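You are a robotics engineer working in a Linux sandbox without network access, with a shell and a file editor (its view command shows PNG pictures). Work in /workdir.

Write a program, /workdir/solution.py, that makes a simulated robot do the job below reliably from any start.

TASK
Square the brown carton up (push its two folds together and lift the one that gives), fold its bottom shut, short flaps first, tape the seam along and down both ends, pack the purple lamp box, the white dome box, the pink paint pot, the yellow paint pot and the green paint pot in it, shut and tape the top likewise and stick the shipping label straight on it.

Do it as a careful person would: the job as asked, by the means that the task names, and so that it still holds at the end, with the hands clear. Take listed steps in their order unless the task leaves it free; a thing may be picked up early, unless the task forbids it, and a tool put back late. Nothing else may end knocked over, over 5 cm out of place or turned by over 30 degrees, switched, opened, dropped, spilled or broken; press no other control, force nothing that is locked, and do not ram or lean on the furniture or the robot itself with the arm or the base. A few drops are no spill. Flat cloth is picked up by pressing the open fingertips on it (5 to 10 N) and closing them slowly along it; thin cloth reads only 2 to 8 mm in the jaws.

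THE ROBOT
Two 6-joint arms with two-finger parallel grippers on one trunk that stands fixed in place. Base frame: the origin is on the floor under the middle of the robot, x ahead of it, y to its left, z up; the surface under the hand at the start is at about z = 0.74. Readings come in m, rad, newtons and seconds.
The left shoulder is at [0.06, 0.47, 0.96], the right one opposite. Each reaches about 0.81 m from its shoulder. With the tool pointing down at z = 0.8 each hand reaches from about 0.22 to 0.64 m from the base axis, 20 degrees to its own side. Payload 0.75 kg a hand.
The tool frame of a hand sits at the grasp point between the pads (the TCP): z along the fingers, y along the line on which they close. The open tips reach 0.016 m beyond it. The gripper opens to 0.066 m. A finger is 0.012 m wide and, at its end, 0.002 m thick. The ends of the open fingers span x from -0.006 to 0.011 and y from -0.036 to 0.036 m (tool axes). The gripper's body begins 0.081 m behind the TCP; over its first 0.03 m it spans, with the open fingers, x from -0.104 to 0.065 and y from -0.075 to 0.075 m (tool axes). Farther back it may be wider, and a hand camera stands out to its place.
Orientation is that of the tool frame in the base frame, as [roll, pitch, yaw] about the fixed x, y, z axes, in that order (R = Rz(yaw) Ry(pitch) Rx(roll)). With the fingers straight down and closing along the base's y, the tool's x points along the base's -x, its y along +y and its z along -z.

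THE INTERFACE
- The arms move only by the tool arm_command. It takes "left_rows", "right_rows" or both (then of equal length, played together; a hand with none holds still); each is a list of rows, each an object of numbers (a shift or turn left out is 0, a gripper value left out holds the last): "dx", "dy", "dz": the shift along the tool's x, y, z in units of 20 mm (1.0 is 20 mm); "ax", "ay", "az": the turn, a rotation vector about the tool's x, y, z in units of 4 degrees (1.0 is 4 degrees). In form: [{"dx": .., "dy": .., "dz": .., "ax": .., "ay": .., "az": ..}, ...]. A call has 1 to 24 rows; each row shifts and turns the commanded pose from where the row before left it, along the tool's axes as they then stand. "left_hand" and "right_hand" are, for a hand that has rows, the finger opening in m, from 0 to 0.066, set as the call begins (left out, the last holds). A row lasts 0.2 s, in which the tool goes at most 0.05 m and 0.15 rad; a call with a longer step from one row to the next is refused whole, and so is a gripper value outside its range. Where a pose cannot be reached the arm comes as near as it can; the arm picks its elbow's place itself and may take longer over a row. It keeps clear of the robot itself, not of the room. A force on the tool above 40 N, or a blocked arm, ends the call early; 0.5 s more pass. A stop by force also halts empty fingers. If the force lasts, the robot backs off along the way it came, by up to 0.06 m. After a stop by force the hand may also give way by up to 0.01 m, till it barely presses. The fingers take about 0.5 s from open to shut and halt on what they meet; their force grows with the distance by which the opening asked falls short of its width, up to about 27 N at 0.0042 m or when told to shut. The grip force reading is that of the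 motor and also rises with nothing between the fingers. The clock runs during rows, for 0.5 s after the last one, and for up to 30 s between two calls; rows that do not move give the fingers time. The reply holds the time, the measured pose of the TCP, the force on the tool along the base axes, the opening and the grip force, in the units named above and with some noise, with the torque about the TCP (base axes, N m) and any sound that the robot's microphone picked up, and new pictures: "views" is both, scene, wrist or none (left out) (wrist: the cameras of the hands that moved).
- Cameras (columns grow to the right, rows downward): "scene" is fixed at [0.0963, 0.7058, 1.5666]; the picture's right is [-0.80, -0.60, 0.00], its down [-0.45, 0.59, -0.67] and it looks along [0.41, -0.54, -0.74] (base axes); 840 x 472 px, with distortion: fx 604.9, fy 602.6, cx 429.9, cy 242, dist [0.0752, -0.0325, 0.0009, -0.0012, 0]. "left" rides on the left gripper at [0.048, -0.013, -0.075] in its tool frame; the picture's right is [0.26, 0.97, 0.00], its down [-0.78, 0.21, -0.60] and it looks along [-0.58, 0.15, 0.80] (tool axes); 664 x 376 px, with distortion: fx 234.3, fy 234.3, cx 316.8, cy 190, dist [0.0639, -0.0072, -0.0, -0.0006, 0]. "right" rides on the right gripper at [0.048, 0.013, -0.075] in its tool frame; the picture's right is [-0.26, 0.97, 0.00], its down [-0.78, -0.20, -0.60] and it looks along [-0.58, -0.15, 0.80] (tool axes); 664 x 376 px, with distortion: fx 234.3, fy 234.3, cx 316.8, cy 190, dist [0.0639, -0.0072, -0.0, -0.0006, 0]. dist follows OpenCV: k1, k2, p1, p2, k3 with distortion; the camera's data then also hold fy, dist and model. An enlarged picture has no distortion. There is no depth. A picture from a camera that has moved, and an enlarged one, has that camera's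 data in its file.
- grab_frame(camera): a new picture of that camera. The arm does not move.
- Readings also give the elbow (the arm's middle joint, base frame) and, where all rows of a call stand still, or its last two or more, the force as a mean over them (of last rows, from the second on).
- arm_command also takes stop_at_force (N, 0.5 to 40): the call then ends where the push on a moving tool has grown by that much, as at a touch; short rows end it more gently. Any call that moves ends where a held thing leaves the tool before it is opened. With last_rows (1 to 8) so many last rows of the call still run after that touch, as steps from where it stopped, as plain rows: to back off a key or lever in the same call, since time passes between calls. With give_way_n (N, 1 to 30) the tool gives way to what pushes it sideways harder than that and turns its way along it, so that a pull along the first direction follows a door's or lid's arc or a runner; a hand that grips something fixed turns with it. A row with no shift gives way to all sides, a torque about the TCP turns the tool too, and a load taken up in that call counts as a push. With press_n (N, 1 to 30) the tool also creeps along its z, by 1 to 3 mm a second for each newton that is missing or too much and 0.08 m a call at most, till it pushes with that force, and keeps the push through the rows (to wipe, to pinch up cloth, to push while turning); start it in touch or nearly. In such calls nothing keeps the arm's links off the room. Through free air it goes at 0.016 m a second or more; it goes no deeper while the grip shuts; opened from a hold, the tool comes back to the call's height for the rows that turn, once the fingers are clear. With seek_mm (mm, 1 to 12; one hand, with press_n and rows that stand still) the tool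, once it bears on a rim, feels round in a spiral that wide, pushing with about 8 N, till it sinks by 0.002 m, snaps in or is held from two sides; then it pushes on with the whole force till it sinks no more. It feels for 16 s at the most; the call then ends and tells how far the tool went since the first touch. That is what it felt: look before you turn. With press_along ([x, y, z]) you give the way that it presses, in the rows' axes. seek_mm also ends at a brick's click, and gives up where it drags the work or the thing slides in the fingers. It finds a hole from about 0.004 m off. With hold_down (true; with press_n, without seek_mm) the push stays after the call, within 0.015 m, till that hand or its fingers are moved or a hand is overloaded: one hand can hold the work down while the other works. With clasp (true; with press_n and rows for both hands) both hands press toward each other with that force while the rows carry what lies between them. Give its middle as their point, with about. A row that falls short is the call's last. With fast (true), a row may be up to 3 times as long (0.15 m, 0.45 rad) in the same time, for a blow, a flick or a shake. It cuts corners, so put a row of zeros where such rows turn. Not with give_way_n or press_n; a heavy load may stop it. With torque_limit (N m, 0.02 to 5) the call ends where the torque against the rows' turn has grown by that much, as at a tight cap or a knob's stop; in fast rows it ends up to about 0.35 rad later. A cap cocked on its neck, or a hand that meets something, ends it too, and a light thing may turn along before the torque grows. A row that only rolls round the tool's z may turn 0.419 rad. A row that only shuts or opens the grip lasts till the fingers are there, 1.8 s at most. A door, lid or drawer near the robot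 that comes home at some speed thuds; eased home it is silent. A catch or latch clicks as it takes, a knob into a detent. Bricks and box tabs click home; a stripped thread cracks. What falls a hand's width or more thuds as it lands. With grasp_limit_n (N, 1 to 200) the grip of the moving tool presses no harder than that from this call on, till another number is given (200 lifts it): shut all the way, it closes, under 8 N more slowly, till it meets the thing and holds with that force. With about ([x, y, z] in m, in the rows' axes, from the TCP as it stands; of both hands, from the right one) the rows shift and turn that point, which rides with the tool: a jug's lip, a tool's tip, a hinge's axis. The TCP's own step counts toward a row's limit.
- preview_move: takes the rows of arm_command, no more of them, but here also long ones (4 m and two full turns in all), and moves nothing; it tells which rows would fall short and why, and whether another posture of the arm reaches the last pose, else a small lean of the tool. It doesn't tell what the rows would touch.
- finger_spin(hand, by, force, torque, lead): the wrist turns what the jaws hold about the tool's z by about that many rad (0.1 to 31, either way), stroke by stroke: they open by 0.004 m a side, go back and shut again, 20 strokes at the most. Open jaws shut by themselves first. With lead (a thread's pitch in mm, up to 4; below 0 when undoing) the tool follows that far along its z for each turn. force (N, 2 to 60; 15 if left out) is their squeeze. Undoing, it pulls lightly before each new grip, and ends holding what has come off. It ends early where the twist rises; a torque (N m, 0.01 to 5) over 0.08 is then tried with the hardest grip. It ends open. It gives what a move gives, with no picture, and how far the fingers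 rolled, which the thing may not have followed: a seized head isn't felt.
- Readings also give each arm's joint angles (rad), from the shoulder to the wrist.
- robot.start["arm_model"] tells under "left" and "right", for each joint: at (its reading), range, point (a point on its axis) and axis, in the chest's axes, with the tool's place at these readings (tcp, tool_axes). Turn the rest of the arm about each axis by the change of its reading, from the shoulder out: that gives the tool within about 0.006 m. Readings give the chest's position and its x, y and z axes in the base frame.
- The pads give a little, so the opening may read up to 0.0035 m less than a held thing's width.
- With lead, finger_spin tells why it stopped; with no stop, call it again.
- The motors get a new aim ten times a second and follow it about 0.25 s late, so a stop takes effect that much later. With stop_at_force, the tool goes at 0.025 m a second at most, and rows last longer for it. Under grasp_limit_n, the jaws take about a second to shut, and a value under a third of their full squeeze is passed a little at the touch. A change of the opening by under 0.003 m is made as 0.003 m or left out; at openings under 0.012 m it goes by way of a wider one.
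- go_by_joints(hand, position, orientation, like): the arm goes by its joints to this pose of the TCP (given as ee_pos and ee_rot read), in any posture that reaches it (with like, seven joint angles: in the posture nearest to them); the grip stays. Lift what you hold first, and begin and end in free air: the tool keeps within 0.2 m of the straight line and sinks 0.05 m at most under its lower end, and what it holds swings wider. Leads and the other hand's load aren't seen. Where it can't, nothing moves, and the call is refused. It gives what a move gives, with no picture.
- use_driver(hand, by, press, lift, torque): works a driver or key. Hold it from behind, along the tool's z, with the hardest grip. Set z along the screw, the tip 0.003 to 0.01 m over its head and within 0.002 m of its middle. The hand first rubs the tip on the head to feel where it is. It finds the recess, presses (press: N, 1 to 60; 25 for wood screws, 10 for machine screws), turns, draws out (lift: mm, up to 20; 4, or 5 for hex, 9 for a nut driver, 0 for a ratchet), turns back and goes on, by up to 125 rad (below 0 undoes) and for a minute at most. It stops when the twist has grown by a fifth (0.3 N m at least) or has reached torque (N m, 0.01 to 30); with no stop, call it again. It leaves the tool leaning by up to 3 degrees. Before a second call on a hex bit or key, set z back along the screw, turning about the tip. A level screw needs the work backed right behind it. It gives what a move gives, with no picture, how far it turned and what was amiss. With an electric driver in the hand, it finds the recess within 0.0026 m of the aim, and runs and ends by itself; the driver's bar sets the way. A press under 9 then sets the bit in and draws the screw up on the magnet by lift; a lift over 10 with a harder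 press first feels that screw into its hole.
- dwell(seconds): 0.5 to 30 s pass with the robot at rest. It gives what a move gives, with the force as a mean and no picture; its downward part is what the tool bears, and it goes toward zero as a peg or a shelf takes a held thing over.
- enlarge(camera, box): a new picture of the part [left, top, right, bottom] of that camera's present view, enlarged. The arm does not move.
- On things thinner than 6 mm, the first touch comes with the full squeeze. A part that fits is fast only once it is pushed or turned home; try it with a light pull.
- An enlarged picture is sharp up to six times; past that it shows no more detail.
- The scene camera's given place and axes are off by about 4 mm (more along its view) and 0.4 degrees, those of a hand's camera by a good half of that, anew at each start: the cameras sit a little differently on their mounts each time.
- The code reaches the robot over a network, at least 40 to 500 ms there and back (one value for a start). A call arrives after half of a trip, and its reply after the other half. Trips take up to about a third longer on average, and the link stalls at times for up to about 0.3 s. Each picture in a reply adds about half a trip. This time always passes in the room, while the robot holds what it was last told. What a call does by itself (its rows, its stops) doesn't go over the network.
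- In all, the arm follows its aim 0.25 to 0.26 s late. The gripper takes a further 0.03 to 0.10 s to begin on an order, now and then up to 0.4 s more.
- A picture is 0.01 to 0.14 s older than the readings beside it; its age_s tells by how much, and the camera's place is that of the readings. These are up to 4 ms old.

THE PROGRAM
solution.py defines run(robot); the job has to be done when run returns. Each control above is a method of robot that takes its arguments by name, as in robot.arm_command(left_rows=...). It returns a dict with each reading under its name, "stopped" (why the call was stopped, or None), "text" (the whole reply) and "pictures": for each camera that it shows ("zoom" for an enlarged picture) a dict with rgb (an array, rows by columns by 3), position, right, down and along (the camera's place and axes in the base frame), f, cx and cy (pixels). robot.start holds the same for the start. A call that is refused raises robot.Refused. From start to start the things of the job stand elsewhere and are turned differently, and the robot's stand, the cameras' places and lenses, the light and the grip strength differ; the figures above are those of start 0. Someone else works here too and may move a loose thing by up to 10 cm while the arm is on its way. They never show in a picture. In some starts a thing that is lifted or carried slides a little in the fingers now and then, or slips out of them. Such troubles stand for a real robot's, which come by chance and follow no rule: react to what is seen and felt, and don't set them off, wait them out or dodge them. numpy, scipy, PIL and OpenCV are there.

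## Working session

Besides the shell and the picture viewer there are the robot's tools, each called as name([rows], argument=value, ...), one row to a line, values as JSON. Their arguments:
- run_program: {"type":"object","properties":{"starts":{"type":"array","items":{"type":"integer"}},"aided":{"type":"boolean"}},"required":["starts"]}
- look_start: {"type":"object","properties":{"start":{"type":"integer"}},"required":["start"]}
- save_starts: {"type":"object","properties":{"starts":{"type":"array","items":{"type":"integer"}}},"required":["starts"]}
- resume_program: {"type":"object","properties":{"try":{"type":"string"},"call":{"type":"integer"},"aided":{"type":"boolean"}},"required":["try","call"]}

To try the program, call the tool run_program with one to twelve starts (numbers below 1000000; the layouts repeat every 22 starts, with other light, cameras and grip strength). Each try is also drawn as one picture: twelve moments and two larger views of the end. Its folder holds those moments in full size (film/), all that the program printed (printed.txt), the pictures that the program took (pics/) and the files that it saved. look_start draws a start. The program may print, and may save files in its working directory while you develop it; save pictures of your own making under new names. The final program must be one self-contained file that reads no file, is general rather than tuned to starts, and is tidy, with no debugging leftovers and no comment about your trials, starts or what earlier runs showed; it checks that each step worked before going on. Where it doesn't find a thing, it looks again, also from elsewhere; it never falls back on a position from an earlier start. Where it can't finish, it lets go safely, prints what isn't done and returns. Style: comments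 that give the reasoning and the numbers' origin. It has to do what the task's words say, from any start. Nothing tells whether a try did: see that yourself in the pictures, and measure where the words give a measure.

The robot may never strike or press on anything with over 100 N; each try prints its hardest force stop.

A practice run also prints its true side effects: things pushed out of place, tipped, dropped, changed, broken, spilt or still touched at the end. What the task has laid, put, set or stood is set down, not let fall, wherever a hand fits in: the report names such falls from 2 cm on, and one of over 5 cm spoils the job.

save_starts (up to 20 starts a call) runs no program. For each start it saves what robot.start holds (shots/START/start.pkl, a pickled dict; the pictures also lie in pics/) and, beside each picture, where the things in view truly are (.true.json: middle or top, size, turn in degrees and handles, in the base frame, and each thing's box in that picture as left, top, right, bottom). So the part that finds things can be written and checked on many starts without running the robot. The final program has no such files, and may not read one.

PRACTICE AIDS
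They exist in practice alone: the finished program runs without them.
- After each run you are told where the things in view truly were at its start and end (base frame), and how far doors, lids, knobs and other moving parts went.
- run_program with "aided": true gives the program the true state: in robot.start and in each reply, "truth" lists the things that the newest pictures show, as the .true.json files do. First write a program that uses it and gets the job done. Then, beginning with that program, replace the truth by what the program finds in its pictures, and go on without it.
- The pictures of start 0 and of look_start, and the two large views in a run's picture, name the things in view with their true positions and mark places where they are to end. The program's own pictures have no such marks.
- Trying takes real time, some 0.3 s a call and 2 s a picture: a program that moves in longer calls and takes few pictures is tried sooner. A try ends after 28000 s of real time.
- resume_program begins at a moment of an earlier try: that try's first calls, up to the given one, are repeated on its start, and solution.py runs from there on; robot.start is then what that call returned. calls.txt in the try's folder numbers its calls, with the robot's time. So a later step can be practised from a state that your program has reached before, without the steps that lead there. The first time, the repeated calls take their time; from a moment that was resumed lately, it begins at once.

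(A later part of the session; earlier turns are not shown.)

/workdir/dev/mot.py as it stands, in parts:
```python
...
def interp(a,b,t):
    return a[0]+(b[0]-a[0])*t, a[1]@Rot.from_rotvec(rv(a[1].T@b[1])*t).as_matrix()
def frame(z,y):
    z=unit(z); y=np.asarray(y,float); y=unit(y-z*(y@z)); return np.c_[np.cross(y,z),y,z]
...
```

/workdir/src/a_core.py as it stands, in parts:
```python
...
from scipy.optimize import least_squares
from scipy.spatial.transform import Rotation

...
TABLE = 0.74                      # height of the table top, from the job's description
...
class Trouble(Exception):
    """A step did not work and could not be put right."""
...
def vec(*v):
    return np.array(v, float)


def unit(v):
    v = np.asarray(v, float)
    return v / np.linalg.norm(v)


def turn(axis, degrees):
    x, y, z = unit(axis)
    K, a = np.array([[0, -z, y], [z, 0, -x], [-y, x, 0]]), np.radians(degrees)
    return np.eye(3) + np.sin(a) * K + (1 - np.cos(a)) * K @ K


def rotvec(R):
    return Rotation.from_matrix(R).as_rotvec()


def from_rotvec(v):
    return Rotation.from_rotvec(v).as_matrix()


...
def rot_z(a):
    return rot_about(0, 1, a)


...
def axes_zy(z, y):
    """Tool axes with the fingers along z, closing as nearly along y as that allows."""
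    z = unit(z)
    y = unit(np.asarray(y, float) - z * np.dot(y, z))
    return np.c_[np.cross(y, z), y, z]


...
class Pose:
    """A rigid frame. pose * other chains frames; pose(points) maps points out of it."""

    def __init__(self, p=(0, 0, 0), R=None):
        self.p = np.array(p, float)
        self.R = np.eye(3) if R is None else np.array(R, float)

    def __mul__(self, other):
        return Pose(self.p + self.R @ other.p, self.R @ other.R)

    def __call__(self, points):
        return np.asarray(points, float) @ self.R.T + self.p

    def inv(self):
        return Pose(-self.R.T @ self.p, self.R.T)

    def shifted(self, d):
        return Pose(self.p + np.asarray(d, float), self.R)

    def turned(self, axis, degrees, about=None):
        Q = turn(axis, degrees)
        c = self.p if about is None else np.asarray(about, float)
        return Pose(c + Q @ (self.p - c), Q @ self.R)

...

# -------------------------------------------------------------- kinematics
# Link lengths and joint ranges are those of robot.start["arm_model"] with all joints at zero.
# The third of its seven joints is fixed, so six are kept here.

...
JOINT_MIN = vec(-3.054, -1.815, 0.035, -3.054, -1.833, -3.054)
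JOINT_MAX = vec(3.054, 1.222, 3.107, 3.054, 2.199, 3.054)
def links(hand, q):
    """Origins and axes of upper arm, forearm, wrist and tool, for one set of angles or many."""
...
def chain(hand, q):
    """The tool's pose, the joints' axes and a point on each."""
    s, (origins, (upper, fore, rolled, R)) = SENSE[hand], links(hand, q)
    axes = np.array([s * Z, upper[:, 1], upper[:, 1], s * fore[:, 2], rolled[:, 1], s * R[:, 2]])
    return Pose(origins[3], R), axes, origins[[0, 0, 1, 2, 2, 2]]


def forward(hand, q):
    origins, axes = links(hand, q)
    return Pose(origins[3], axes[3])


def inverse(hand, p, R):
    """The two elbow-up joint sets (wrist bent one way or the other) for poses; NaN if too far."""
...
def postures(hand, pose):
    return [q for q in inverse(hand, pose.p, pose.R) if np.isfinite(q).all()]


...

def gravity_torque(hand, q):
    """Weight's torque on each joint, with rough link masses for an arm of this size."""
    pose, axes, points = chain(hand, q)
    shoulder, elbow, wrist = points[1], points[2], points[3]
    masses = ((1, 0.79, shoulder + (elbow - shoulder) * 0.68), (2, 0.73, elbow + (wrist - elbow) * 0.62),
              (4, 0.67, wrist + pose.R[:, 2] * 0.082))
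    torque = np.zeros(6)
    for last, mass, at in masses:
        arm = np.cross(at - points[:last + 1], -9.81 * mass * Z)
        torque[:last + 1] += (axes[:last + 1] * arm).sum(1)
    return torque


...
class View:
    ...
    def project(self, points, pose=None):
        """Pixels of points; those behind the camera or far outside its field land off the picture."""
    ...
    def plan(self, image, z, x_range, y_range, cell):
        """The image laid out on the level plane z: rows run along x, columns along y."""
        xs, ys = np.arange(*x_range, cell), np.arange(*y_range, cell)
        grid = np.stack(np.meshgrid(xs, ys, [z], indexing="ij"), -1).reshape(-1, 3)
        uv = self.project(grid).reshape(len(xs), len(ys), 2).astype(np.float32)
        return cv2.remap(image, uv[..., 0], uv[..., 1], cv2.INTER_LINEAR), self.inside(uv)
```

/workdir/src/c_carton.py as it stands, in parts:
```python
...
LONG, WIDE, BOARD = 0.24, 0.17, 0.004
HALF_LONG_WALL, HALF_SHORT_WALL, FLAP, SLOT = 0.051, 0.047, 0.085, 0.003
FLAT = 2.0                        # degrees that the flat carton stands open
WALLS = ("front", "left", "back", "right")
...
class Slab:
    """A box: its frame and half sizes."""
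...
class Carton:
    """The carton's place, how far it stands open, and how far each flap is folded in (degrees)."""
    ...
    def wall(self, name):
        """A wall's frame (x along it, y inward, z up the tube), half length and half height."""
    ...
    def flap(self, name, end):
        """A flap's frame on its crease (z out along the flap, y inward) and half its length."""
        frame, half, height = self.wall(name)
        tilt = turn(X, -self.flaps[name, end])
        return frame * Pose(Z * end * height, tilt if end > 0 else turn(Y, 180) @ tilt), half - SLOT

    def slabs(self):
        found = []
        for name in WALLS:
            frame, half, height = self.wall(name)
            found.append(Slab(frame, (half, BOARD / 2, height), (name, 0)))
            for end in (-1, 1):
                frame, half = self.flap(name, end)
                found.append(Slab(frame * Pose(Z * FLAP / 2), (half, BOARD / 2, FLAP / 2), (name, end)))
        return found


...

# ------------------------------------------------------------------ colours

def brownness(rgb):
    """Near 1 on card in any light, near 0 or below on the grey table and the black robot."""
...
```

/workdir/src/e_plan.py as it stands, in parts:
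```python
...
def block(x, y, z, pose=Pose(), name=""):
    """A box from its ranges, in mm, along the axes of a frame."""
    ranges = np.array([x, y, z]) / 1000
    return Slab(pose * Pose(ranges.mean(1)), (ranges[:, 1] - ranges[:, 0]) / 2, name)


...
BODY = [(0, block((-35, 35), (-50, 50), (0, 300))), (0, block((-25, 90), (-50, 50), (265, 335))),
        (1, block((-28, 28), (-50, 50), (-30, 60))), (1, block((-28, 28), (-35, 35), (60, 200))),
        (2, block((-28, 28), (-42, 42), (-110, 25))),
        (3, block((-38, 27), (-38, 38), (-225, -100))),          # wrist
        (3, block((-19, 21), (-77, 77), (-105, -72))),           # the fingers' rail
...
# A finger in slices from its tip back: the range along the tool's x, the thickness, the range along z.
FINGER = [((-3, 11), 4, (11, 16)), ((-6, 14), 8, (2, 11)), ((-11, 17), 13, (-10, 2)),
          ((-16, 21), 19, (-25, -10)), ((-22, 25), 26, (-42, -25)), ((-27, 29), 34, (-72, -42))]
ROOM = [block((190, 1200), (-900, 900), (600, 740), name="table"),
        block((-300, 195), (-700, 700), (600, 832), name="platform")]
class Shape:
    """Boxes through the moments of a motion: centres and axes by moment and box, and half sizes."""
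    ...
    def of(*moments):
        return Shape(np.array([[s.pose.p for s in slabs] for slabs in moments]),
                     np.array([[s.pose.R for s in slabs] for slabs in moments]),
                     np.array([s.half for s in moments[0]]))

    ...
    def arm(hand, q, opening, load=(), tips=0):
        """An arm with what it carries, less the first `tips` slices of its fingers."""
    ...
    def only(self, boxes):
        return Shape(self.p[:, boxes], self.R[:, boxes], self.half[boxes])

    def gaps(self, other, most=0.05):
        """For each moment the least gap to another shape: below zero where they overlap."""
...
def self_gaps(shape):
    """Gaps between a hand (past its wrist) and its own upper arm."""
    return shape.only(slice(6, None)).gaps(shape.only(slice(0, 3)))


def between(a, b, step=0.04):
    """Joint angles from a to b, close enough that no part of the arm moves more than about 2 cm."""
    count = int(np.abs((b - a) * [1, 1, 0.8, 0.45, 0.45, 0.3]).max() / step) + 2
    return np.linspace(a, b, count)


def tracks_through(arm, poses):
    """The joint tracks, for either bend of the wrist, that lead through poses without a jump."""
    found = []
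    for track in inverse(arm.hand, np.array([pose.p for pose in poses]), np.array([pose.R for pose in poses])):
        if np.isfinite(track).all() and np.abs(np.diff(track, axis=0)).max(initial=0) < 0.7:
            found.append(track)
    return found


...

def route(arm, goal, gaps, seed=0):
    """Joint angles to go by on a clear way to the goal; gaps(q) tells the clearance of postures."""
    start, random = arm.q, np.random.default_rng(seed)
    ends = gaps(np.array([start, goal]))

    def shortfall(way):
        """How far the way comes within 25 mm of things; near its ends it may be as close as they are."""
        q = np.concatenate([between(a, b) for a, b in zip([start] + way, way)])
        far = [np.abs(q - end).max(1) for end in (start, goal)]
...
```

View /workdir/v/m1.png

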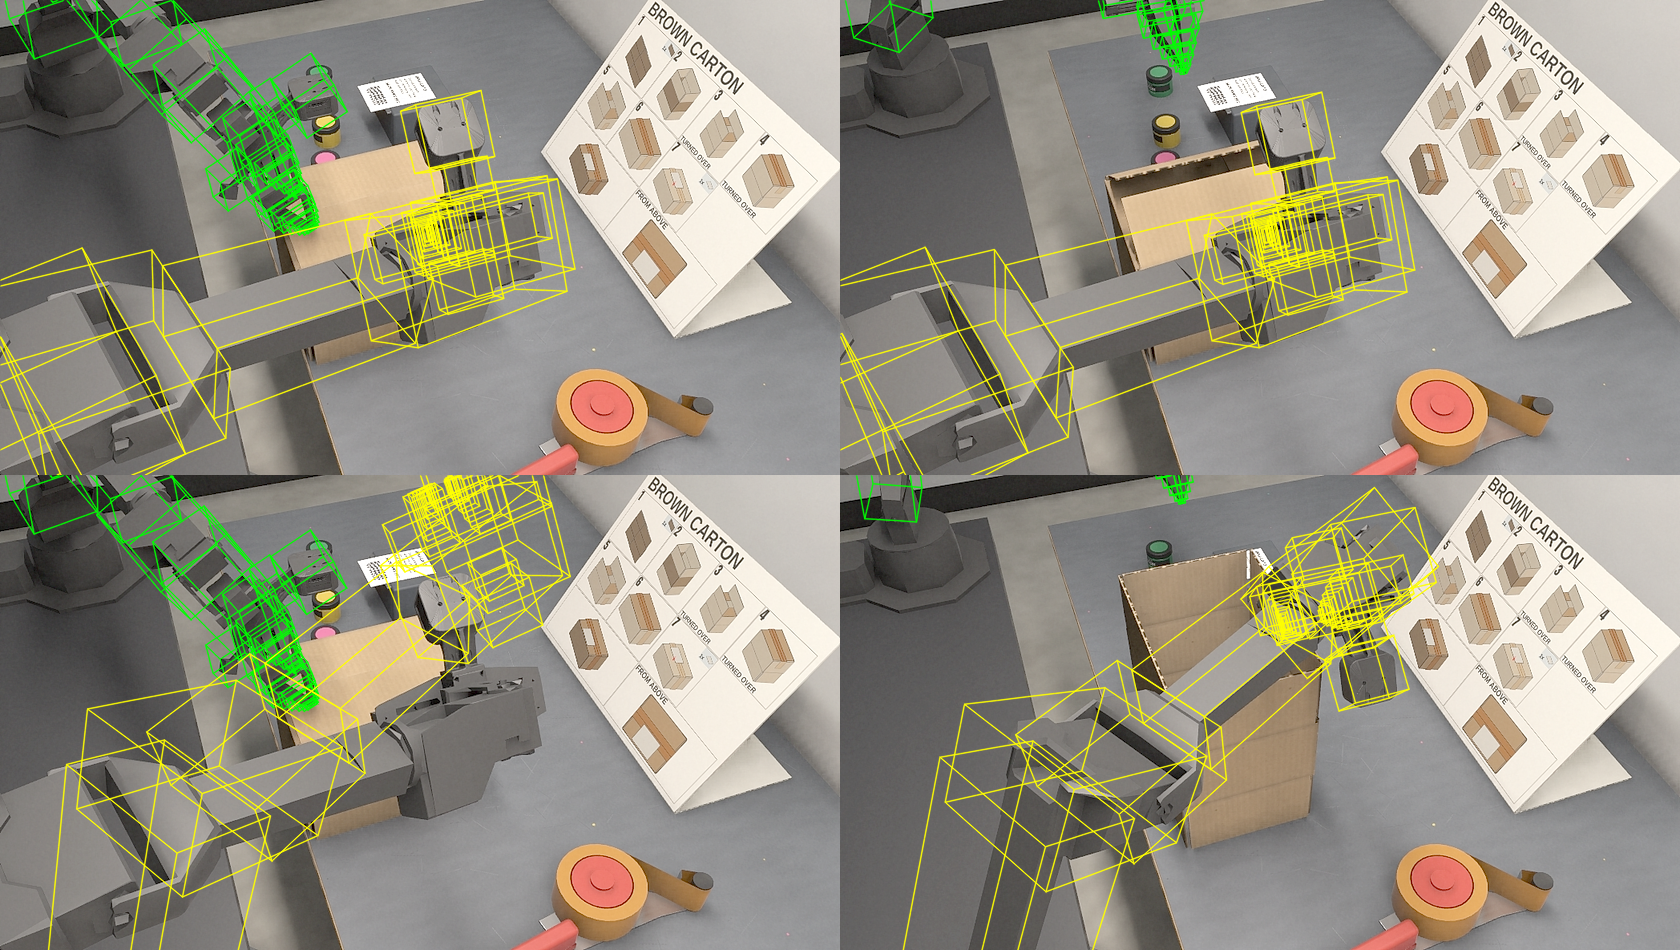

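```bash
cd /workdir; python3 - <<'E'
import re
s=open('src/a_core.py').read()
s=s.replace('''def turn(axis, degrees):
    x, y, z = unit(axis)
    K, a = np.array([[0, -z, y], [z, 0, -x], [-y, x, 0]]), np.radians(degrees)
''','''def turn(axis, degrees):
    x, y, z = unit(axis)
    K, a = np.array([[0, -z, y], [z, 0, -x], [-y, x, 0]]), np.radians(degrees)[..., None, None]
''')
s=s.replace('''    """A rigid frame. pose * other chains frames; pose(points) maps points out of it."""

    def __init__(self, p=(0, 0, 0), R=None):
        self.p = np.array(p, float)
        self.R = np.eye(3) if R is None else np.array(R, float)

    def __mul__(self, other):
        return Pose(self.p + self.R @ other.p, self.R @ other.R)

    def __call__(self, points):
        return np.asarray(points, float) @ self.R.T + self.p

    def inv(self):
        return Pose(-self.R.T @ self.p, self.R.T)
''','''    """A rigid frame, or an array of them. pose * other chains frames; pose(points) maps points out of it."""

    def __init__(self, p=(0, 0, 0), R=None):
        self.p = np.array(p, float)
        self.R = np.eye(3) if R is None else np.array(R, float)
        if self.p.shape != self.R.shape[:-1]:
            shape = np.broadcast_shapes(self.p.shape, self.R.shape[:-1])
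            self.p, self.R = np.broadcast_to(self.p, shape), np.broadcast_to(self.R, shape + (3,))

    def __mul__(self, other):
        return Pose(self(other.p), self.R @ other.R)

    def __call__(self, points):
        return apply(self.R, points) + self.p

    def __getitem__(self, index):
        return Pose(self.p[index], self.R[index])

    def inv(self):
        back = np.swapaxes(self.R, -1, -2)
        return Pose(-apply(back, self.p), back)
''')
s=s.replace('''        return Pose(c + Q @ (self.p - c), Q @ self.R)''','''        return Pose(c + apply(Q, self.p - c), Q @ self.R)''')
s=s.replace('''def rotvec(R):''','''def apply(R, v):
    return (R @ np.asarray(v, float)[..., None])[..., 0]


def grid(*ranges):
    """All combinations of the values, one flat array to each range."""
    return [values.ravel() for values in np.meshgrid(*ranges, indexing="ij")]


def rotvec(R):''')
s=s.replace('''        grid = np.stack(np.meshgrid(xs, ys, [z], indexing="ij"), -1).reshape(-1, 3)
        uv = self.project(grid)''','''        uv = self.project(np.stack(grid(xs, ys, [z]), -1))''')
s=s.replace('''

# -------------------------------------------------------------- kinematics''','''

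def stack(poses):
    """Poses, or arrays of them, side by side along a new last index."""
    return Pose(np.stack(np.broadcast_arrays(*[pose.p for pose in poses]), -2),
                np.stack(np.broadcast_arrays(*[pose.R for pose in poses]), -3))


# -------------------------------------------------------------- kinematics''')
s=s.replace('''    origins, axes = links(hand, q)
    return Pose(origins[3], axes[3])''','''    origins, axes = links(hand, q)
    return Pose(origins[..., 3, :], axes[..., 3, :, :])''')
s=s.replace('''def gravity_torque(hand, q):''','''def force_torque(hand, q, force, point):
    """The torque on each joint of a force that acts at a point given in the tool's frame."""
    pose, axes, points = chain(hand, q)
    return (axes * np.cross(pose(point) - points, force)).sum(1)


def gravity_torque(hand, q):''')
open('src/a_core.py','w').write(s)

s=open('src/e_plan.py').read()
s=s.replace("(1, block((-28, 28), (-35, 35), (60, 200)))","(1, block((-22, 22), (-24, 24), (60, 200)))")
s=s.replace("(2, block((-28, 28), (-42, 42), (-110, 25))),\n        (3, block((-38, 27), (-38, 38), (-225, -100))),          # wrist","(2, block((-30, 30), (-42, 42), (-110, 25))),\n        (3, block((-42, 42), (-42, 42), (-232, -145))), (3, block((-38, 27), (-38, 38), (-145, -100))),")
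a=s.index('def tracks_through'); b=s.index('def route')
s=s[:a]+'''def strain(arm, q):
    """A cost for postures near the joints' stops, near full stretch or with the wrist straight."""
    read = q - arm.offset
    room = np.min([(read - JOINT_MIN).min(-1), (JOINT_MAX - read).min(-1),
                   0.5 * (read[..., 2] - 0.25), np.abs(read[..., 4]) + 0.05], axis=0)
    return np.where(room > 0.1, 3 * np.maximum(1 - room / 0.45, 0) ** 2, np.inf)


def crowding(gap, least=0.004, ample=0.022):
    """A cost for coming close to things."""
    return np.where(gap > least, 8 * np.maximum(1 - (gap - least) / (ample - least), 0) ** 2, np.inf)


def best_track(arm, poses, cost, price=0.0, near=None):
    """Of several runs of poses (by candidate and step) the best: its index, joint track and cost.

    cost(q, step) prices postures; a run costs its own price and that of its dearest step."""
    q = inverse(arm.hand, poses.p, poses.R)
    count, q = q.shape[1], q.reshape(-1, *q.shape[2:])
    worst = strain(arm, q).max(1)
    worst[np.abs(np.diff(q, axis=1)).max((1, 2), initial=0) > 0.9] = np.inf
    crowded = np.zeros(len(q))
    for step in range(q.shape[1]):
        alive = np.nonzero(np.isfinite(worst + crowded))[0]
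        if len(alive) == 0:
            break
        crowded[alive] = np.maximum(crowded[alive], cost(q[alive, step], step))
    total = worst + crowded + np.resize(price, len(q))
    if near is not None:
        total += 0.1 * np.nan_to_num(np.linalg.norm(q[:, 0] - near, axis=1))
    best = np.argmin(total)
    if not np.isfinite(total[best]):
        raise Trouble(f"the {arm.hand} hand finds no room")
    return best % count, q[best], total[best]


def best_chain(arm, stages, keep=500):
    """The cheapest smooth track that takes one of the poses of each stage, and its dearest step.

    A stage is an array of poses, their prices and a function that prices postures."""
    layers = []
    for poses, price, cost in stages:
        q = inverse(arm.hand, poses.p, poses.R).reshape(-1, 6)
        own = strain(arm, q) + np.resize(price, len(q))
        alive = np.isfinite(own)
        q, own = q[alive], own[alive] + (cost(q[alive]) if alive.any() else 0)
        kept = np.argsort(own)[:min(keep, np.isfinite(own).sum())]
        if len(kept) == 0:
            raise Trouble(f"the {arm.hand} hand finds no room")
        q, own, total, source = q[kept], own[kept], own[kept], None
        if layers:
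            leap = np.linalg.norm(q[:, None] - layers[-1][0], axis=2)
            ways = layers[-1][2] + np.where(leap < 0.8, 6 * leap ** 2, np.inf)
            total, source = own + ways.min(1), ways.argmin(1)
        layers.append((q, own, total, source))
    best, track, dearest = np.argmin(layers[-1][2]), [], 0
    if not np.isfinite(layers[-1][2][best]):
        raise Trouble(f"the {arm.hand} hand finds no smooth way")
    for q, own, _, source in layers[::-1]:
        track.insert(0, q[best])
        dearest, best = max(dearest, own[best]), None if source is None else source[best]
    return np.array(track), dearest


'''+s[b:]
s=s.replace("shape.only(slice(6, None))","shape.only(slice(7, None))")
open('src/e_plan.py','w').write(s)

s=open('src/c_carton.py').read()
s=s.replace('''    def slabs(self):''','''    def folded(self, flaps):
        return Carton(self.pose, self.opened, {**self.flaps, **flaps})

    @property
    def middle(self):
        """The carton's axes at the middle of the squared tube."""
        return self.pose * Pose(Y * WIDE / 2)

    @property
    def end_up(self):
        return 1 if self.pose.R[2, 2] > 0 else -1

    @property
    def deck(self):
        """The middle of the upper end's outside once it is shut: x along the seam, z up."""
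        return self.middle * Pose(R=turn(X, 90 - 90 * self.end_up)) * Pose(Z * DECK)

    def slabs(self):''')
s=s.replace('''FLAT = 2.0 ''','''DECK, STANDING = HALF_LONG_WALL + BOARD / 2, HALF_LONG_WALL + FLAP     # from the middle to a shut end, an open end
FLAT = 2.0 ''')
s=s.replace('''

# ------------------------------------------------------------------ colours''','''

def upright_carton(x, y, yaw, end_up, flaps=None):
    """The squared carton on its open top flaps (end_up -1), or on its shut bottom (end_up 1)."""
    middle = Pose((x, y, TABLE + (DECK if end_up > 0 else STANDING)), rot_z(yaw) @ turn(X, 90 - 90 * end_up))
    shut = {(wall, -1): 90.0 for wall in WALLS} if end_up > 0 else {}
    return Carton(middle * Pose(-Y * WIDE / 2), 90.0, {**shut, **(flaps or {})})


# ------------------------------------------------------------------ colours''')
open('src/c_carton.py','w').write(s)
E
cat > dev/station.py <<'E'
import sys; sys.path.insert(0,'/workdir/dev')
from dv import *
DOWN=axes_zy(-Z,Y); TIP=vec(0.0045,0,0.016)
def leanings(most=60,step=10,spin=15):
    a,b,c=grid(np.arange(-most,most+1,step),np.arange(-most,most+1,step),np.arange(0,360,spin))
    k=np.hypot(a,b)<=most; a,b,c=a[k],b[k],c[k]
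    return from_rotvec(np.radians(np.c_[a,b,0*a]))@turn(Z,c)@DOWN
def touching(point,push,R,opening=0.0):
    back=0.0055*np.abs(R[...,0]@push)+(opening/2+0.002)*np.abs(R[...,1]@push)
    return Pose(point-back[...,None]*push-R@TIP,R)
LEAN=leanings()
def flap_stages(hand,carton,wall,other,angles,r,wallside):
    end=carton.end_up; st=[]
    for a in angles:
        c=carton.folded({(wall,end):a,(other,end):a}); f,_=c.flap(wall,end); push=f.R[:,1]
        R=carton.deck.R@LEAN; R=R[R[...,2]@push>0.35]
        P=touching(f((0,-BOARD/2,r)),push,R)
        sl=c.slabs(); own=Shape.of([s for s in sl if s.name==(wall,end)])
        o=carton.wall(wall)[0].R[:,1]
        mid=Slab(Pose(carton.deck.p+o*0.49+Z*0.2,axes_zy(Z,o)),(0.5,0.5,0.5))
        rest=Shape.of([s for s in sl if s.name!=(wall,end)]+ROOM+[mid])
        def cost(q,own=own,rest=rest):
            return crowding(Shape.arm(hand,q,0).gaps(rest,0.025))+crowding(Shape.arm(hand,q,0,tips=2).gaps(own,0.01),-0.001,0.004)/4
        st.append((P,0.5*(1-R[...,2]@push),cost))
    return st
ROLLER=vec(0.140,-0.054,0)
GUN=[block((-153,-22),(-29,-6),(-22,18)),block((-17,91),(-28,46),(-29,29)),block((0,74),(-45,63),(-29,29)),block((-40,95),(-47,20),(-29,-25)),block((80,122),(-56,20),(-29,27))]
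NOSE=[block((116,152),(-66,-27),(-29,27))]
def gunpose(D,x,z,phi):
    f=np.radians(phi); Xg=vec(-np.cos(f),0,np.sin(f)); R=np.c_[Xg,np.cross(Y,Xg),Y]
    return D*Pose(vec(x,0,z)-R@ROLLER,R)
PASS=[(-0.15,-0.045,-130),(-0.136,-0.045,-130),(-0.136,-0.005,-125),(-0.128,0.011,-105),(-0.06,0.012,-85),(0,0.012,-70),(0.06,0.012,-60),(0.128,0.011,-45),(0.136,-0.005,-25),(0.136,-0.045,-15),(0.14,-0.045,-65)]
def gungrips():
    t,f=grid([-35,-25,-15,0,15],[0,180])
    R=turn(Y,t)@DOWN@turn(Z,f)
    return Pose(vec(-0.032,-0.017,-0.015)-R@TIP,R),t,f
def evaluate(x,y,yaw,end,verbose=False):
    C=upright_carton(x,y,np.radians(yaw),end); out={}; L,Rr=Arm('left'),Arm('right')
    far,near=('back','front') if end<0 else ('front','back')
    def att(k,f):
        try: r=f(); out[k]=round(float(r[-1]),1); return r
        except Trouble as e: out[k]='X'
    A=(-5,20,45,70,90,110,125,140,152)
    t=att('sL',lambda:best_chain(L,flap_stages('left',C,'left','right',A,0.05,1)))
    t=att('sR',lambda:best_chain(Rr,flap_stages('right',C,'right','left',A,0.05,1)))
    if verbose and t: print(np.round(t[0],2)); print(np.round(forward('right',t[0]).R[...,2]@C.deck.R,2))
    C=C.folded({('left',end):90,('right',end):90}); A=(-5,20,45,70,92)
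    att('lL',lambda:best_chain(L,flap_stages('left',C,far,near,A,0.06,1)))
    att('lR',lambda:best_chain(Rr,flap_stages('right',C,near,far,A,0.06,1)))
    C=C.folded({('front',end):90,('back',end):90}); D=C.deck; box=Shape.of(C.slabs()+ROOM)
    H,tt,ff=gungrips(); G=stack([gunpose(D,*p) for p in PASS])
    best=None
    for i in range(len(tt)):
        load=[Slab(H[i].inv()*s.pose,s.half) for s in GUN[:3]]
        try:
            r=best_track(Rr,(G*H[i])[None],lambda q,k:crowding(Shape.arm('right',q,0.022,load).gaps(box)))
            if verbose: print(tt[i],ff[i],r[2],r[1][:,2].min())
            if best is None or r[2]<best[0]: best=(r[2],i,r[1])
        except Trouble: pass
    if best is None: out['tape']='X'; return out
    out['tape']=(round(float(best[0]),1),int(tt[best[1]]),int(ff[best[1]]),round(float(best[2][:,2].min()),2))
    if verbose: print(np.round(best[2],2))
    load=[Slab(H[best[1]].inv()*s.pose,s.half) for s in GUN+NOSE]
    def hold(points,along,q_r):
        a,b,px=grid(np.arange(-50,51,10),[0,180],np.arange(len(points)))
        R=D.R@turn(along,a)@axes_zy(-Z,along)@turn(Z,b)
        P=touching(D(np.array(points)[px]),-Z,R,0.05)
        S=Shape.arm('right',np.concatenate([between(u,v,0.1) for u,v in zip(q_r,q_r[1:])]),0.022,load)
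        S=Shape(S.p.reshape(1,-1,3),S.R.reshape(1,-1,3,3),np.tile(S.half,(len(S.p),1)))
        r=best_track(L,P[:,None],lambda q,k:crowding(Shape.arm('left',q,0.05).gaps(S))+crowding(Shape.arm('left',q,0.05,tips=3).gaps(box),0.0,0.004),np.abs(a)/50)
        if verbose: print(points[px[r[0]]],a[r[0]],b[r[0]],r[1])
        return r
    att('h1',lambda:hold([(0.09,0,0)],Y,best[2][:6]))
    for ang in (0,30,60):
        att('h2_%d'%ang,lambda:hold([(x,-0.062,0) for x in (-0.04,0,0.04,0.08)],turn(Z,ang)@X,best[2][5:]))
    return out
if __name__=='__main__':
    for x,y in ((0.38,0),(0.41,0),(0.38,-0.04),(0.38,0.04)):
        for yaw in (105,120,135,150):
            t=time.time()
            for end in (-1,1): print(x,y,yaw,end,' '.join(f'{k}={v}' for k,v in evaluate(x,y,yaw,end).items()))
    print(time.time()-t)
E
python3 dev/station.py
```

```text
0.38 0 105 -1 sL=X sR=X lL=X lR=1.8 tape=X
0.38 0 105 1 sL=X sR=X lL=X lR=1.8 tape=X
0.38 0 120 -1 sL=X sR=X lL=X lR=2.7 tape=X
0.38 0 120 1 sL=X sR=X lL=X lR=2.7 tape=X
0.38 0 135 -1 sL=X sR=X lL=2.5 lR=2.7 tape=X
0.38 0 135 1 sL=X sR=X lL=2.5 lR=3.2 tape=X
0.38 0 150 -1 sL=X sR=X lL=1.8 lR=2.2 tape=(1.6, -35, 180, 0.58) h1=0.6 h2_0=0.6 h2_30=2.4 h2_60=X
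0.38 0 150 1 sL=X sR=X lL=1.8 lR=4.3 tape=X
0.41 0 105 -1 sL=X sR=X lL=X lR=1.8 tape=X
0.41 0 105 1 sL=X sR=X lL=X lR=1.8 tape=X
0.41 0 120 -1 sL=X sR=X lL=X lR=2.7 tape=X
0.41 0 120 1 sL=X sR=X lL=X lR=2.7 tape=X
0.41 0 135 -1 sL=X sR=X lL=2.7 lR=2.2 tape=X
0.41 0 135 1 sL=X sR=X lL=2.7 lR=3.2 tape=X
0.41 0 150 -1 sL=X sR=X lL=2.0 lR=2.2 tape=X
0.41 0 150 1 sL=X sR=X lL=1.9 lR=3.2 tape=X
0.38 -0.04 105 -1 sL=X sR=X lL=X lR=1.8 tape=X
0.38 -0.04 105 1 sL=X sR=X lL=X lR=1.8 tape=X
0.38 -0.04 120 -1 sL=X sR=X lL=X lR=2.7 tape=X
0.38 -0.04 120 1 sL=X sR=X lL=X lR=2.7 tape=X
0.38 -0.04 135 -1 sL=X sR=X lL=3.0 lR=2.7 tape=X
0.38 -0.04 135 1 sL=X sR=X lL=2.9 lR=3.1 tape=X
0.38 -0.04 150 -1 sL=X sR=X lL=1.9 lR=2.2 tape=(1.1, -35, 180, 0.71) h1=0.6 h2_0=0.6 h2_30=2.4 h2_60=X
0.38 -0.04 150 1 sL=X sR=X lL=1.9 lR=3.2 tape=X
0.38 0.04 105 -1 sL=X sR=X lL=X lR=1.8 tape=X
0.38 0.04 105 1 sL=X sR=X lL=X lR=1.8 tape=X
0.38 0.04 120 -1 sL=X sR=X lL=X lR=2.7 tape=X
0.38 0.04 120 1 sL=X sR=X lL=X lR=2.7 tape=X
0.38 0.04 135 -1 sL=X sR=X lL=2.5 lR=2.7 tape=X
0.38 0.04 135 1 sL=X sR=X lL=1.9 lR=2.8 tape=X
0.38 0.04 150 -1 sL=X sR=X lL=1.8 lR=1.8 tape=X
0.38 0.04 150 1 sL=X sR=X lL=1.8 lR=3.3 tape=X
6.667433261871338
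```

```bash
cd /workdir; python3 - <<'E'
s=open('src/e_plan.py').read()
a=s.index('FINGER = '); b=s.index('ROOM = ')
s=s[:a]+'''FINGER = [((-2, 11), 3, (11, 16)), ((-4, 12), 6, (3, 11)), ((-8, 15), 10, (-7, 3)), ((-12, 18), 14, (-18, -7)),
          ((-16, 21), 19, (-30, -18)), ((-21, 25), 25, (-45, -30)), ((-27, 29), 33, (-72, -45))]
'''+s[b:]
open('src/e_plan.py','w').write(s)
s=open('dev/station.py').read()
s=s.replace("s.name==(wall,end)]","s.name in((wall,end),(wall,0))]").replace("s.name!=(wall,end)]","s.name not in((wall,end),(wall,0))]").replace("-0.001,0.004)/4","-0.0025,0.003)/4")
open('dev/station.py','w').write(s)
E
cat > /tmp/g.py <<'E'
import sys; sys.path.insert(0,'/workdir/dev')
from station import *
C=upright_carton(0.38,-0.04,np.radians(135),-1); Rr=Arm('right')
for a in (-5,20,45,70,90,110,125,140,152):
    for h,w,o in(('left','left','right'),('right','right','left')):
        try: t=best_chain(Arm(h),flap_stages(h,C,w,o,[a],0.05,1)); print(a,h,round(t[1],1),np.round(t[0][0],2),np.round(forward(h,t[0][0]).R[:,2]@C.deck.R,2),end=' | ')
        except Trouble as e: print(a,e,end=' | ')
    print()
H,tt,ff=gungrips(); G=stack([gunpose(C.deck,*p) for p in PASS])
for i in (3,):
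    P=G*H[i]; print(tt[i],ff[i]); print(np.c_[P.p,np.round(np.concatenate(inverse('right',P.p,P.R),1),2)])
E
python3 /tmp/g.py
```

```text
-5 left 0.1 [ 1.25  0.    2.22 -1.77  0.41 -1.11] [-0.87  0.   -0.5 ] | -5 right 0.2 [0.35 0.63 1.18 0.94 1.48 0.7 ] [ 0.75 -0.3  -0.59] | 
20 left 0.0 [ 1.23  0.07  2.13 -1.74  0.39 -0.11] [-0.87  0.   -0.5 ] | 20 right 0.0 [ 0.4   0.59  1.23  0.95  1.43 -0.85] [ 0.75 -0.3  -0.59] | 
45 left 0.0 [ 1.13  0.17  1.81 -0.44  0.54  1.44] [-0.64  0.   -0.77] | 45 right 0.0 [0.49 0.6  1.15 0.72 1.47 2.48] [ 0.64 -0.16 -0.75] | 
70 left 0.0 [ 1.09  0.37  1.45 -0.12  0.99 -2.  ] [-0.34  0.   -0.94] | 70 right 0.0 [ 0.58  0.55  1.21 -2.58 -1.35  0.46] [ 0.5  -0.17 -0.85] | 
90 left 0.1 [ 1.1   0.31  1.65 -0.24  0.69  2.55] [-0.5  -0.   -0.87] | 90 right 0.2 [0.59 0.7  1.   0.51 1.56 2.39] [ 0.5   0.   -0.87] | 
110 left 0.6 [ 1.1   0.33  1.68 -0.26  0.64  2.58] [-0.5  -0.   -0.87] | 110 right 0.7 [0.59 0.71 1.03 0.51 1.52 2.36] [ 0.5   0.   -0.87] | 
125 left 1.9 [ 1.07  0.51  1.33 -0.05  1.13 -2.05] [-0.17 -0.   -0.98] | 125 right 1.9 [0.71 0.67 1.06 0.18 1.43 2.25] [ 0.17 -0.   -0.98] | 
140 left 4.8 [ 1.05  0.63  1.16 -0.    1.36 -2.09] [ 0. -0. -1.] | 140 right 4.8 [0.77 0.67 1.09 0.   1.39 2.34] [ 0. -0. -1.] | 
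152 left 6.8 [ 1.05  0.6   1.23 -0.    1.31 -2.87] [ 0. -0. -1.] | 152 right 5.8 [0.75 0.69 1.07 0.   1.38 1.53] [ 0. -0. -1.] | 
-25 180
[[ 0.5909 -0.2475  1.0003  0.13    0.44    1.63    1.54    0.88   -1.2     0.13    0.44    1.63   -1.6    -0.88    1.94  ]
 [ 0.581  -0.2376  1.0003  0.15    0.41    1.67    1.56    0.86   -1.22    0.15    0.41    1.67   -1.58   -0.86    1.92  ]
 [ 0.5735 -0.2301  1.0526  0.18    0.3     1.63    1.42    0.81   -1.09    0.18    0.3     1.63   -1.72   -0.81    2.06  ]
 [ 0.5309 -0.1875  1.107   0.37    0.11    1.68    1.11    0.55   -0.99    0.37    0.11    1.68   -2.03   -0.55    2.15  ]
 [ 0.4389 -0.0955  1.1264  0.8    -0.01    1.75   -0.18    0.27    0.1     0.8    -0.01    1.75    2.96   -0.27   -3.04  ]
 [ 0.3621 -0.0187  1.1255  1.15    0.07    1.67   -1.06    0.55    0.83    1.15    0.07    1.67    2.08   -0.55   -2.31  ]
 [ 0.2973  0.0461  1.1178  1.38    0.24    1.49   -1.2     0.82    0.87    1.38    0.24    1.49    1.94   -0.82   -2.28  ]
 [ 0.2183  0.1251  1.0955  1.59    0.56    1.1    -1.28    1.12    0.69    1.59    0.56    1.1     1.87   -1.12   -2.45  ]
 [ 0.1794  0.164   1.0348  1.68    0.86    0.84   -1.42    1.28    0.49    1.68    0.86    0.84    1.72   -1.28   -2.65  ]
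 [ 0.1674  0.176   0.9671  1.71    1.04    0.76   -1.52    1.33    0.46    1.71    1.04    0.76    1.63   -1.33   -2.69  ]
 [ 0.2518  0.0916  1.0653  1.49    0.39    1.42   -1.26    0.86    1.09    1.49    0.39    1.42    1.88   -0.86   -2.06  ]]
```

```bash
cd /workdir; python3 - <<'E'
s=open('src/e_plan.py').read()
s=s.replace("keep=500","keep=2500")
s=s.replace('''            leap = np.linalg.norm(q[:, None] - layers[-1][0], axis=2)
            ways = layers[-1][2] + np.where(leap < 0.8, 6 * leap ** 2, np.inf)''','''            leap = cdist(q, layers[-1][0], "sqeuclidean")
            ways = layers[-1][2] + np.where(leap < 0.8, 6 * leap, np.inf)''')
open('src/e_plan.py','w').write(s)
s=open('src/a_core.py').read()
s=s.replace("from scipy.spatial.transform","from scipy.spatial.distance import cdist\nfrom scipy.spatial.transform")
open('src/a_core.py','w').write(s)
s=open('dev/station.py').read()
a=s.index('PASS='); b=s.index('def gungrips')
s=s[:a]+'''PASS=np.array([(-0.15,-0.045,-120),(-0.136,-0.045,-120),(-0.136,-0.005,-115),(-0.128,0.011,-105),(-0.06,0.012,-88),(0,0.012,-78),(0.06,0.012,-68),(0.128,0.011,-50),(0.136,-0.005,-32),(0.136,-0.045,-28),(0.14,-0.045,-65)])
PASS=np.array([np.interp(np.arange(0,10.1,0.5),np.arange(11),c) for c in PASS.T]).T
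'''+s[b:]
s=s.replace("best[2][:6]","best[2][:11]").replace("best[2][5:]","best[2][10:]")
s=s.replace("crowding(Shape.arm('right',q,0.022,load).gaps(box)))","crowding(Shape.arm('right',q,0.022,load).gaps(box))+10*np.maximum(1.15-q[:,2],0)**2)")
s=s.replace("round(float(best[2][:,2].min()),2))","round(float(best[2][:,2].min()),2),round(float(np.abs(best[2][:,4]).min()),2))")
s=s.replace("((0.38,0),(0.41,0),(0.38,-0.04),(0.38,0.04))","((0.38,-0.02),(0.41,-0.03),(0.38,-0.06),(0.41,-0.07))").replace("(105,120,135,150)","(135,150,165,180)")
open('dev/station.py','w').write(s)
E
time python3 dev/station.py
```

```text
0.38 -0.02 135 -1 sL=7.0 sR=5.9 lL=2.3 lR=1.5 tape=(0.4, 0, 180, 1.37, 0.48) h1=0.6 h2_0=0.6 h2_30=2.6 h2_60=X
0.38 -0.02 135 1 sL=7.0 sR=5.8 lL=2.4 lR=2.3 tape=(1.0, -15, 180, 1.1, 0.3) h1=0.6 h2_0=0.6 h2_30=2.9 h2_60=X
0.38 -0.02 150 -1 sL=5.7 sR=X lL=1.5 lR=1.5 tape=(0.4, 0, 180, 1.52, 0.46) h1=0.2 h2_0=0.6 h2_30=2.6 h2_60=X
0.38 -0.02 150 1 sL=5.7 sR=X lL=1.5 lR=2.3 tape=(3.8, -35, 180, 1.03, 0.3) h1=0.4 h2_0=0.6 h2_30=2.1 h2_60=X
0.38 -0.02 165 -1 sL=5.7 sR=X lL=1.9 lR=1.5 tape=(0.6, 15, 180, 1.12, 0.93) h1=0.2 h2_0=0.6 h2_30=2.1 h2_60=X
0.38 -0.02 165 1 sL=5.7 sR=X lL=1.9 lR=1.5 tape=(6.5, -15, 180, 0.67, 0.37) h1=0.2 h2_0=0.6 h2_30=3.1 h2_60=X
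0.38 -0.02 180 -1 sL=5.8 sR=X lL=1.9 lR=1.5 tape=X
0.38 -0.02 180 1 sL=5.8 sR=X lL=1.9 lR=1.5 tape=X
0.41 -0.03 135 -1 sL=9.3 sR=6.8 lL=2.8 lR=1.5 tape=(0.4, 0, 180, 1.43, 0.46) h1=0.8 h2_0=0.6 h2_30=2.6 h2_60=X
0.41 -0.03 135 1 sL=9.3 sR=6.7 lL=2.8 lR=2.3 tape=(0.8, -15, 180, 1.18, 0.28) h1=0.6 h2_0=0.6 h2_30=3.1 h2_60=X
0.41 -0.03 150 -1 sL=5.7 sR=X lL=2.1 lR=1.5 tape=(0.4, 0, 180, 1.37, 0.47) h1=0.2 h2_0=0.6 h2_30=2.6 h2_60=X
0.41 -0.03 150 1 sL=5.7 sR=X lL=2.2 lR=2.3 tape=(0.6, -15, 180, 1.22, 0.29) h1=0.2 h2_0=0.7 h2_30=3.2 h2_60=X
0.41 -0.03 165 -1 sL=5.8 sR=X lL=1.9 lR=1.5 tape=(1.3, 15, 180, 0.92, 0.95) h1=0.2 h2_0=0.6 h2_30=2.1 h2_60=X
0.41 -0.03 165 1 sL=5.8 sR=X lL=1.9 lR=1.5 tape=X
0.41 -0.03 180 -1 sL=6.1 sR=X lL=1.9 lR=1.9 tape=X
0.41 -0.03 180 1 sL=6.0 sR=X lL=1.9 lR=1.9 tape=X
0.38 -0.06 135 -1 sL=6.7 sR=8.4 lL=2.4 lR=1.5 tape=(0.4, 0, 180, 1.59, 0.49) h1=0.6 h2_0=0.6 h2_30=2.7 h2_60=X
0.38 -0.06 135 1 sL=6.7 sR=8.4 lL=2.5 lR=2.3 tape=(0.5, -15, 180, 1.37, 0.33) h1=0.6 h2_0=0.6 h2_30=3.1 h2_60=X
0.38 -0.06 150 -1 sL=5.8 sR=X lL=2.1 lR=1.5 tape=(0.4, 0, 180, 1.57, 0.5) h1=0.2 h2_0=0.6 h2_30=2.7 h2_60=X
0.38 -0.06 150 1 sL=5.7 sR=X lL=2.2 lR=2.3 tape=(3.7, -15, 180, 1.44, 0.34) h1=0.2 h2_0=0.6 h2_30=3.3 h2_60=X
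0.38 -0.06 165 -1 sL=6.0 sR=X lL=1.9 lR=1.5 tape=(0.5, 0, 180, 1.05, 0.56) h1=0.3 h2_0=0.6 h2_30=2.6 h2_60=X
0.38 -0.06 165 1 sL=5.9 sR=X lL=1.9 lR=1.5 tape=(5.9, -15, 180, 0.81, 0.42) h1=0.2 h2_0=0.7 h2_30=3.0 h2_60=X
0.38 -0.06 180 -1 sL=6.7 sR=X lL=1.9 lR=1.5 tape=X
0.38 -0.06 180 1 sL=6.4 sR=X lL=1.9 lR=1.5 tape=X
0.41 -0.07 135 -1 sL=7.0 sR=X lL=2.8 lR=1.6 tape=(0.4, 0, 180, 1.64, 0.48) h1=0.8 h2_0=0.9 h2_30=2.8 h2_60=X
0.41 -0.07 135 1 sL=7.0 sR=X lL=3.1 lR=2.3 tape=(0.6, -15, 180, 1.43, 0.31) h1=0.6 h2_0=0.7 h2_30=3.4 h2_60=X
0.41 -0.07 150 -1 sL=6.1 sR=X lL=2.3 lR=1.5 tape=(0.4, 0, 180, 1.42, 0.49) h1=0.3 h2_0=0.6 h2_30=2.7 h2_60=X
0.41 -0.07 150 1 sL=6.0 sR=X lL=2.4 lR=2.3 tape=(0.5, -15, 180, 1.28, 0.33) h1=0.2 h2_0=0.7 h2_30=3.3 h2_60=X
0.41 -0.07 165 -1 sL=6.7 sR=X lL=1.9 lR=1.5 tape=(0.9, 15, 180, 1.03, 1.0) h1=0.5 h2_0=0.6 h2_30=2.1 h2_60=X
0.41 -0.07 165 1 sL=6.4 sR=X lL=2.0 lR=1.5 tape=(7.4, 0, 180, 0.83, 0.88) h1=0.3 h2_0=0.6 h2_30=2.5 h2_60=X
0.41 -0.07 180 -1 sL=X sR=X lL=1.9 lR=1.9 tape=X
0.41 -0.07 180 1 sL=X sR=X lL=1.9 lR=1.9 tape=X
5.759297132492065
real	2m5.579s
user	1m45.241s
sys	0m20.478s
```

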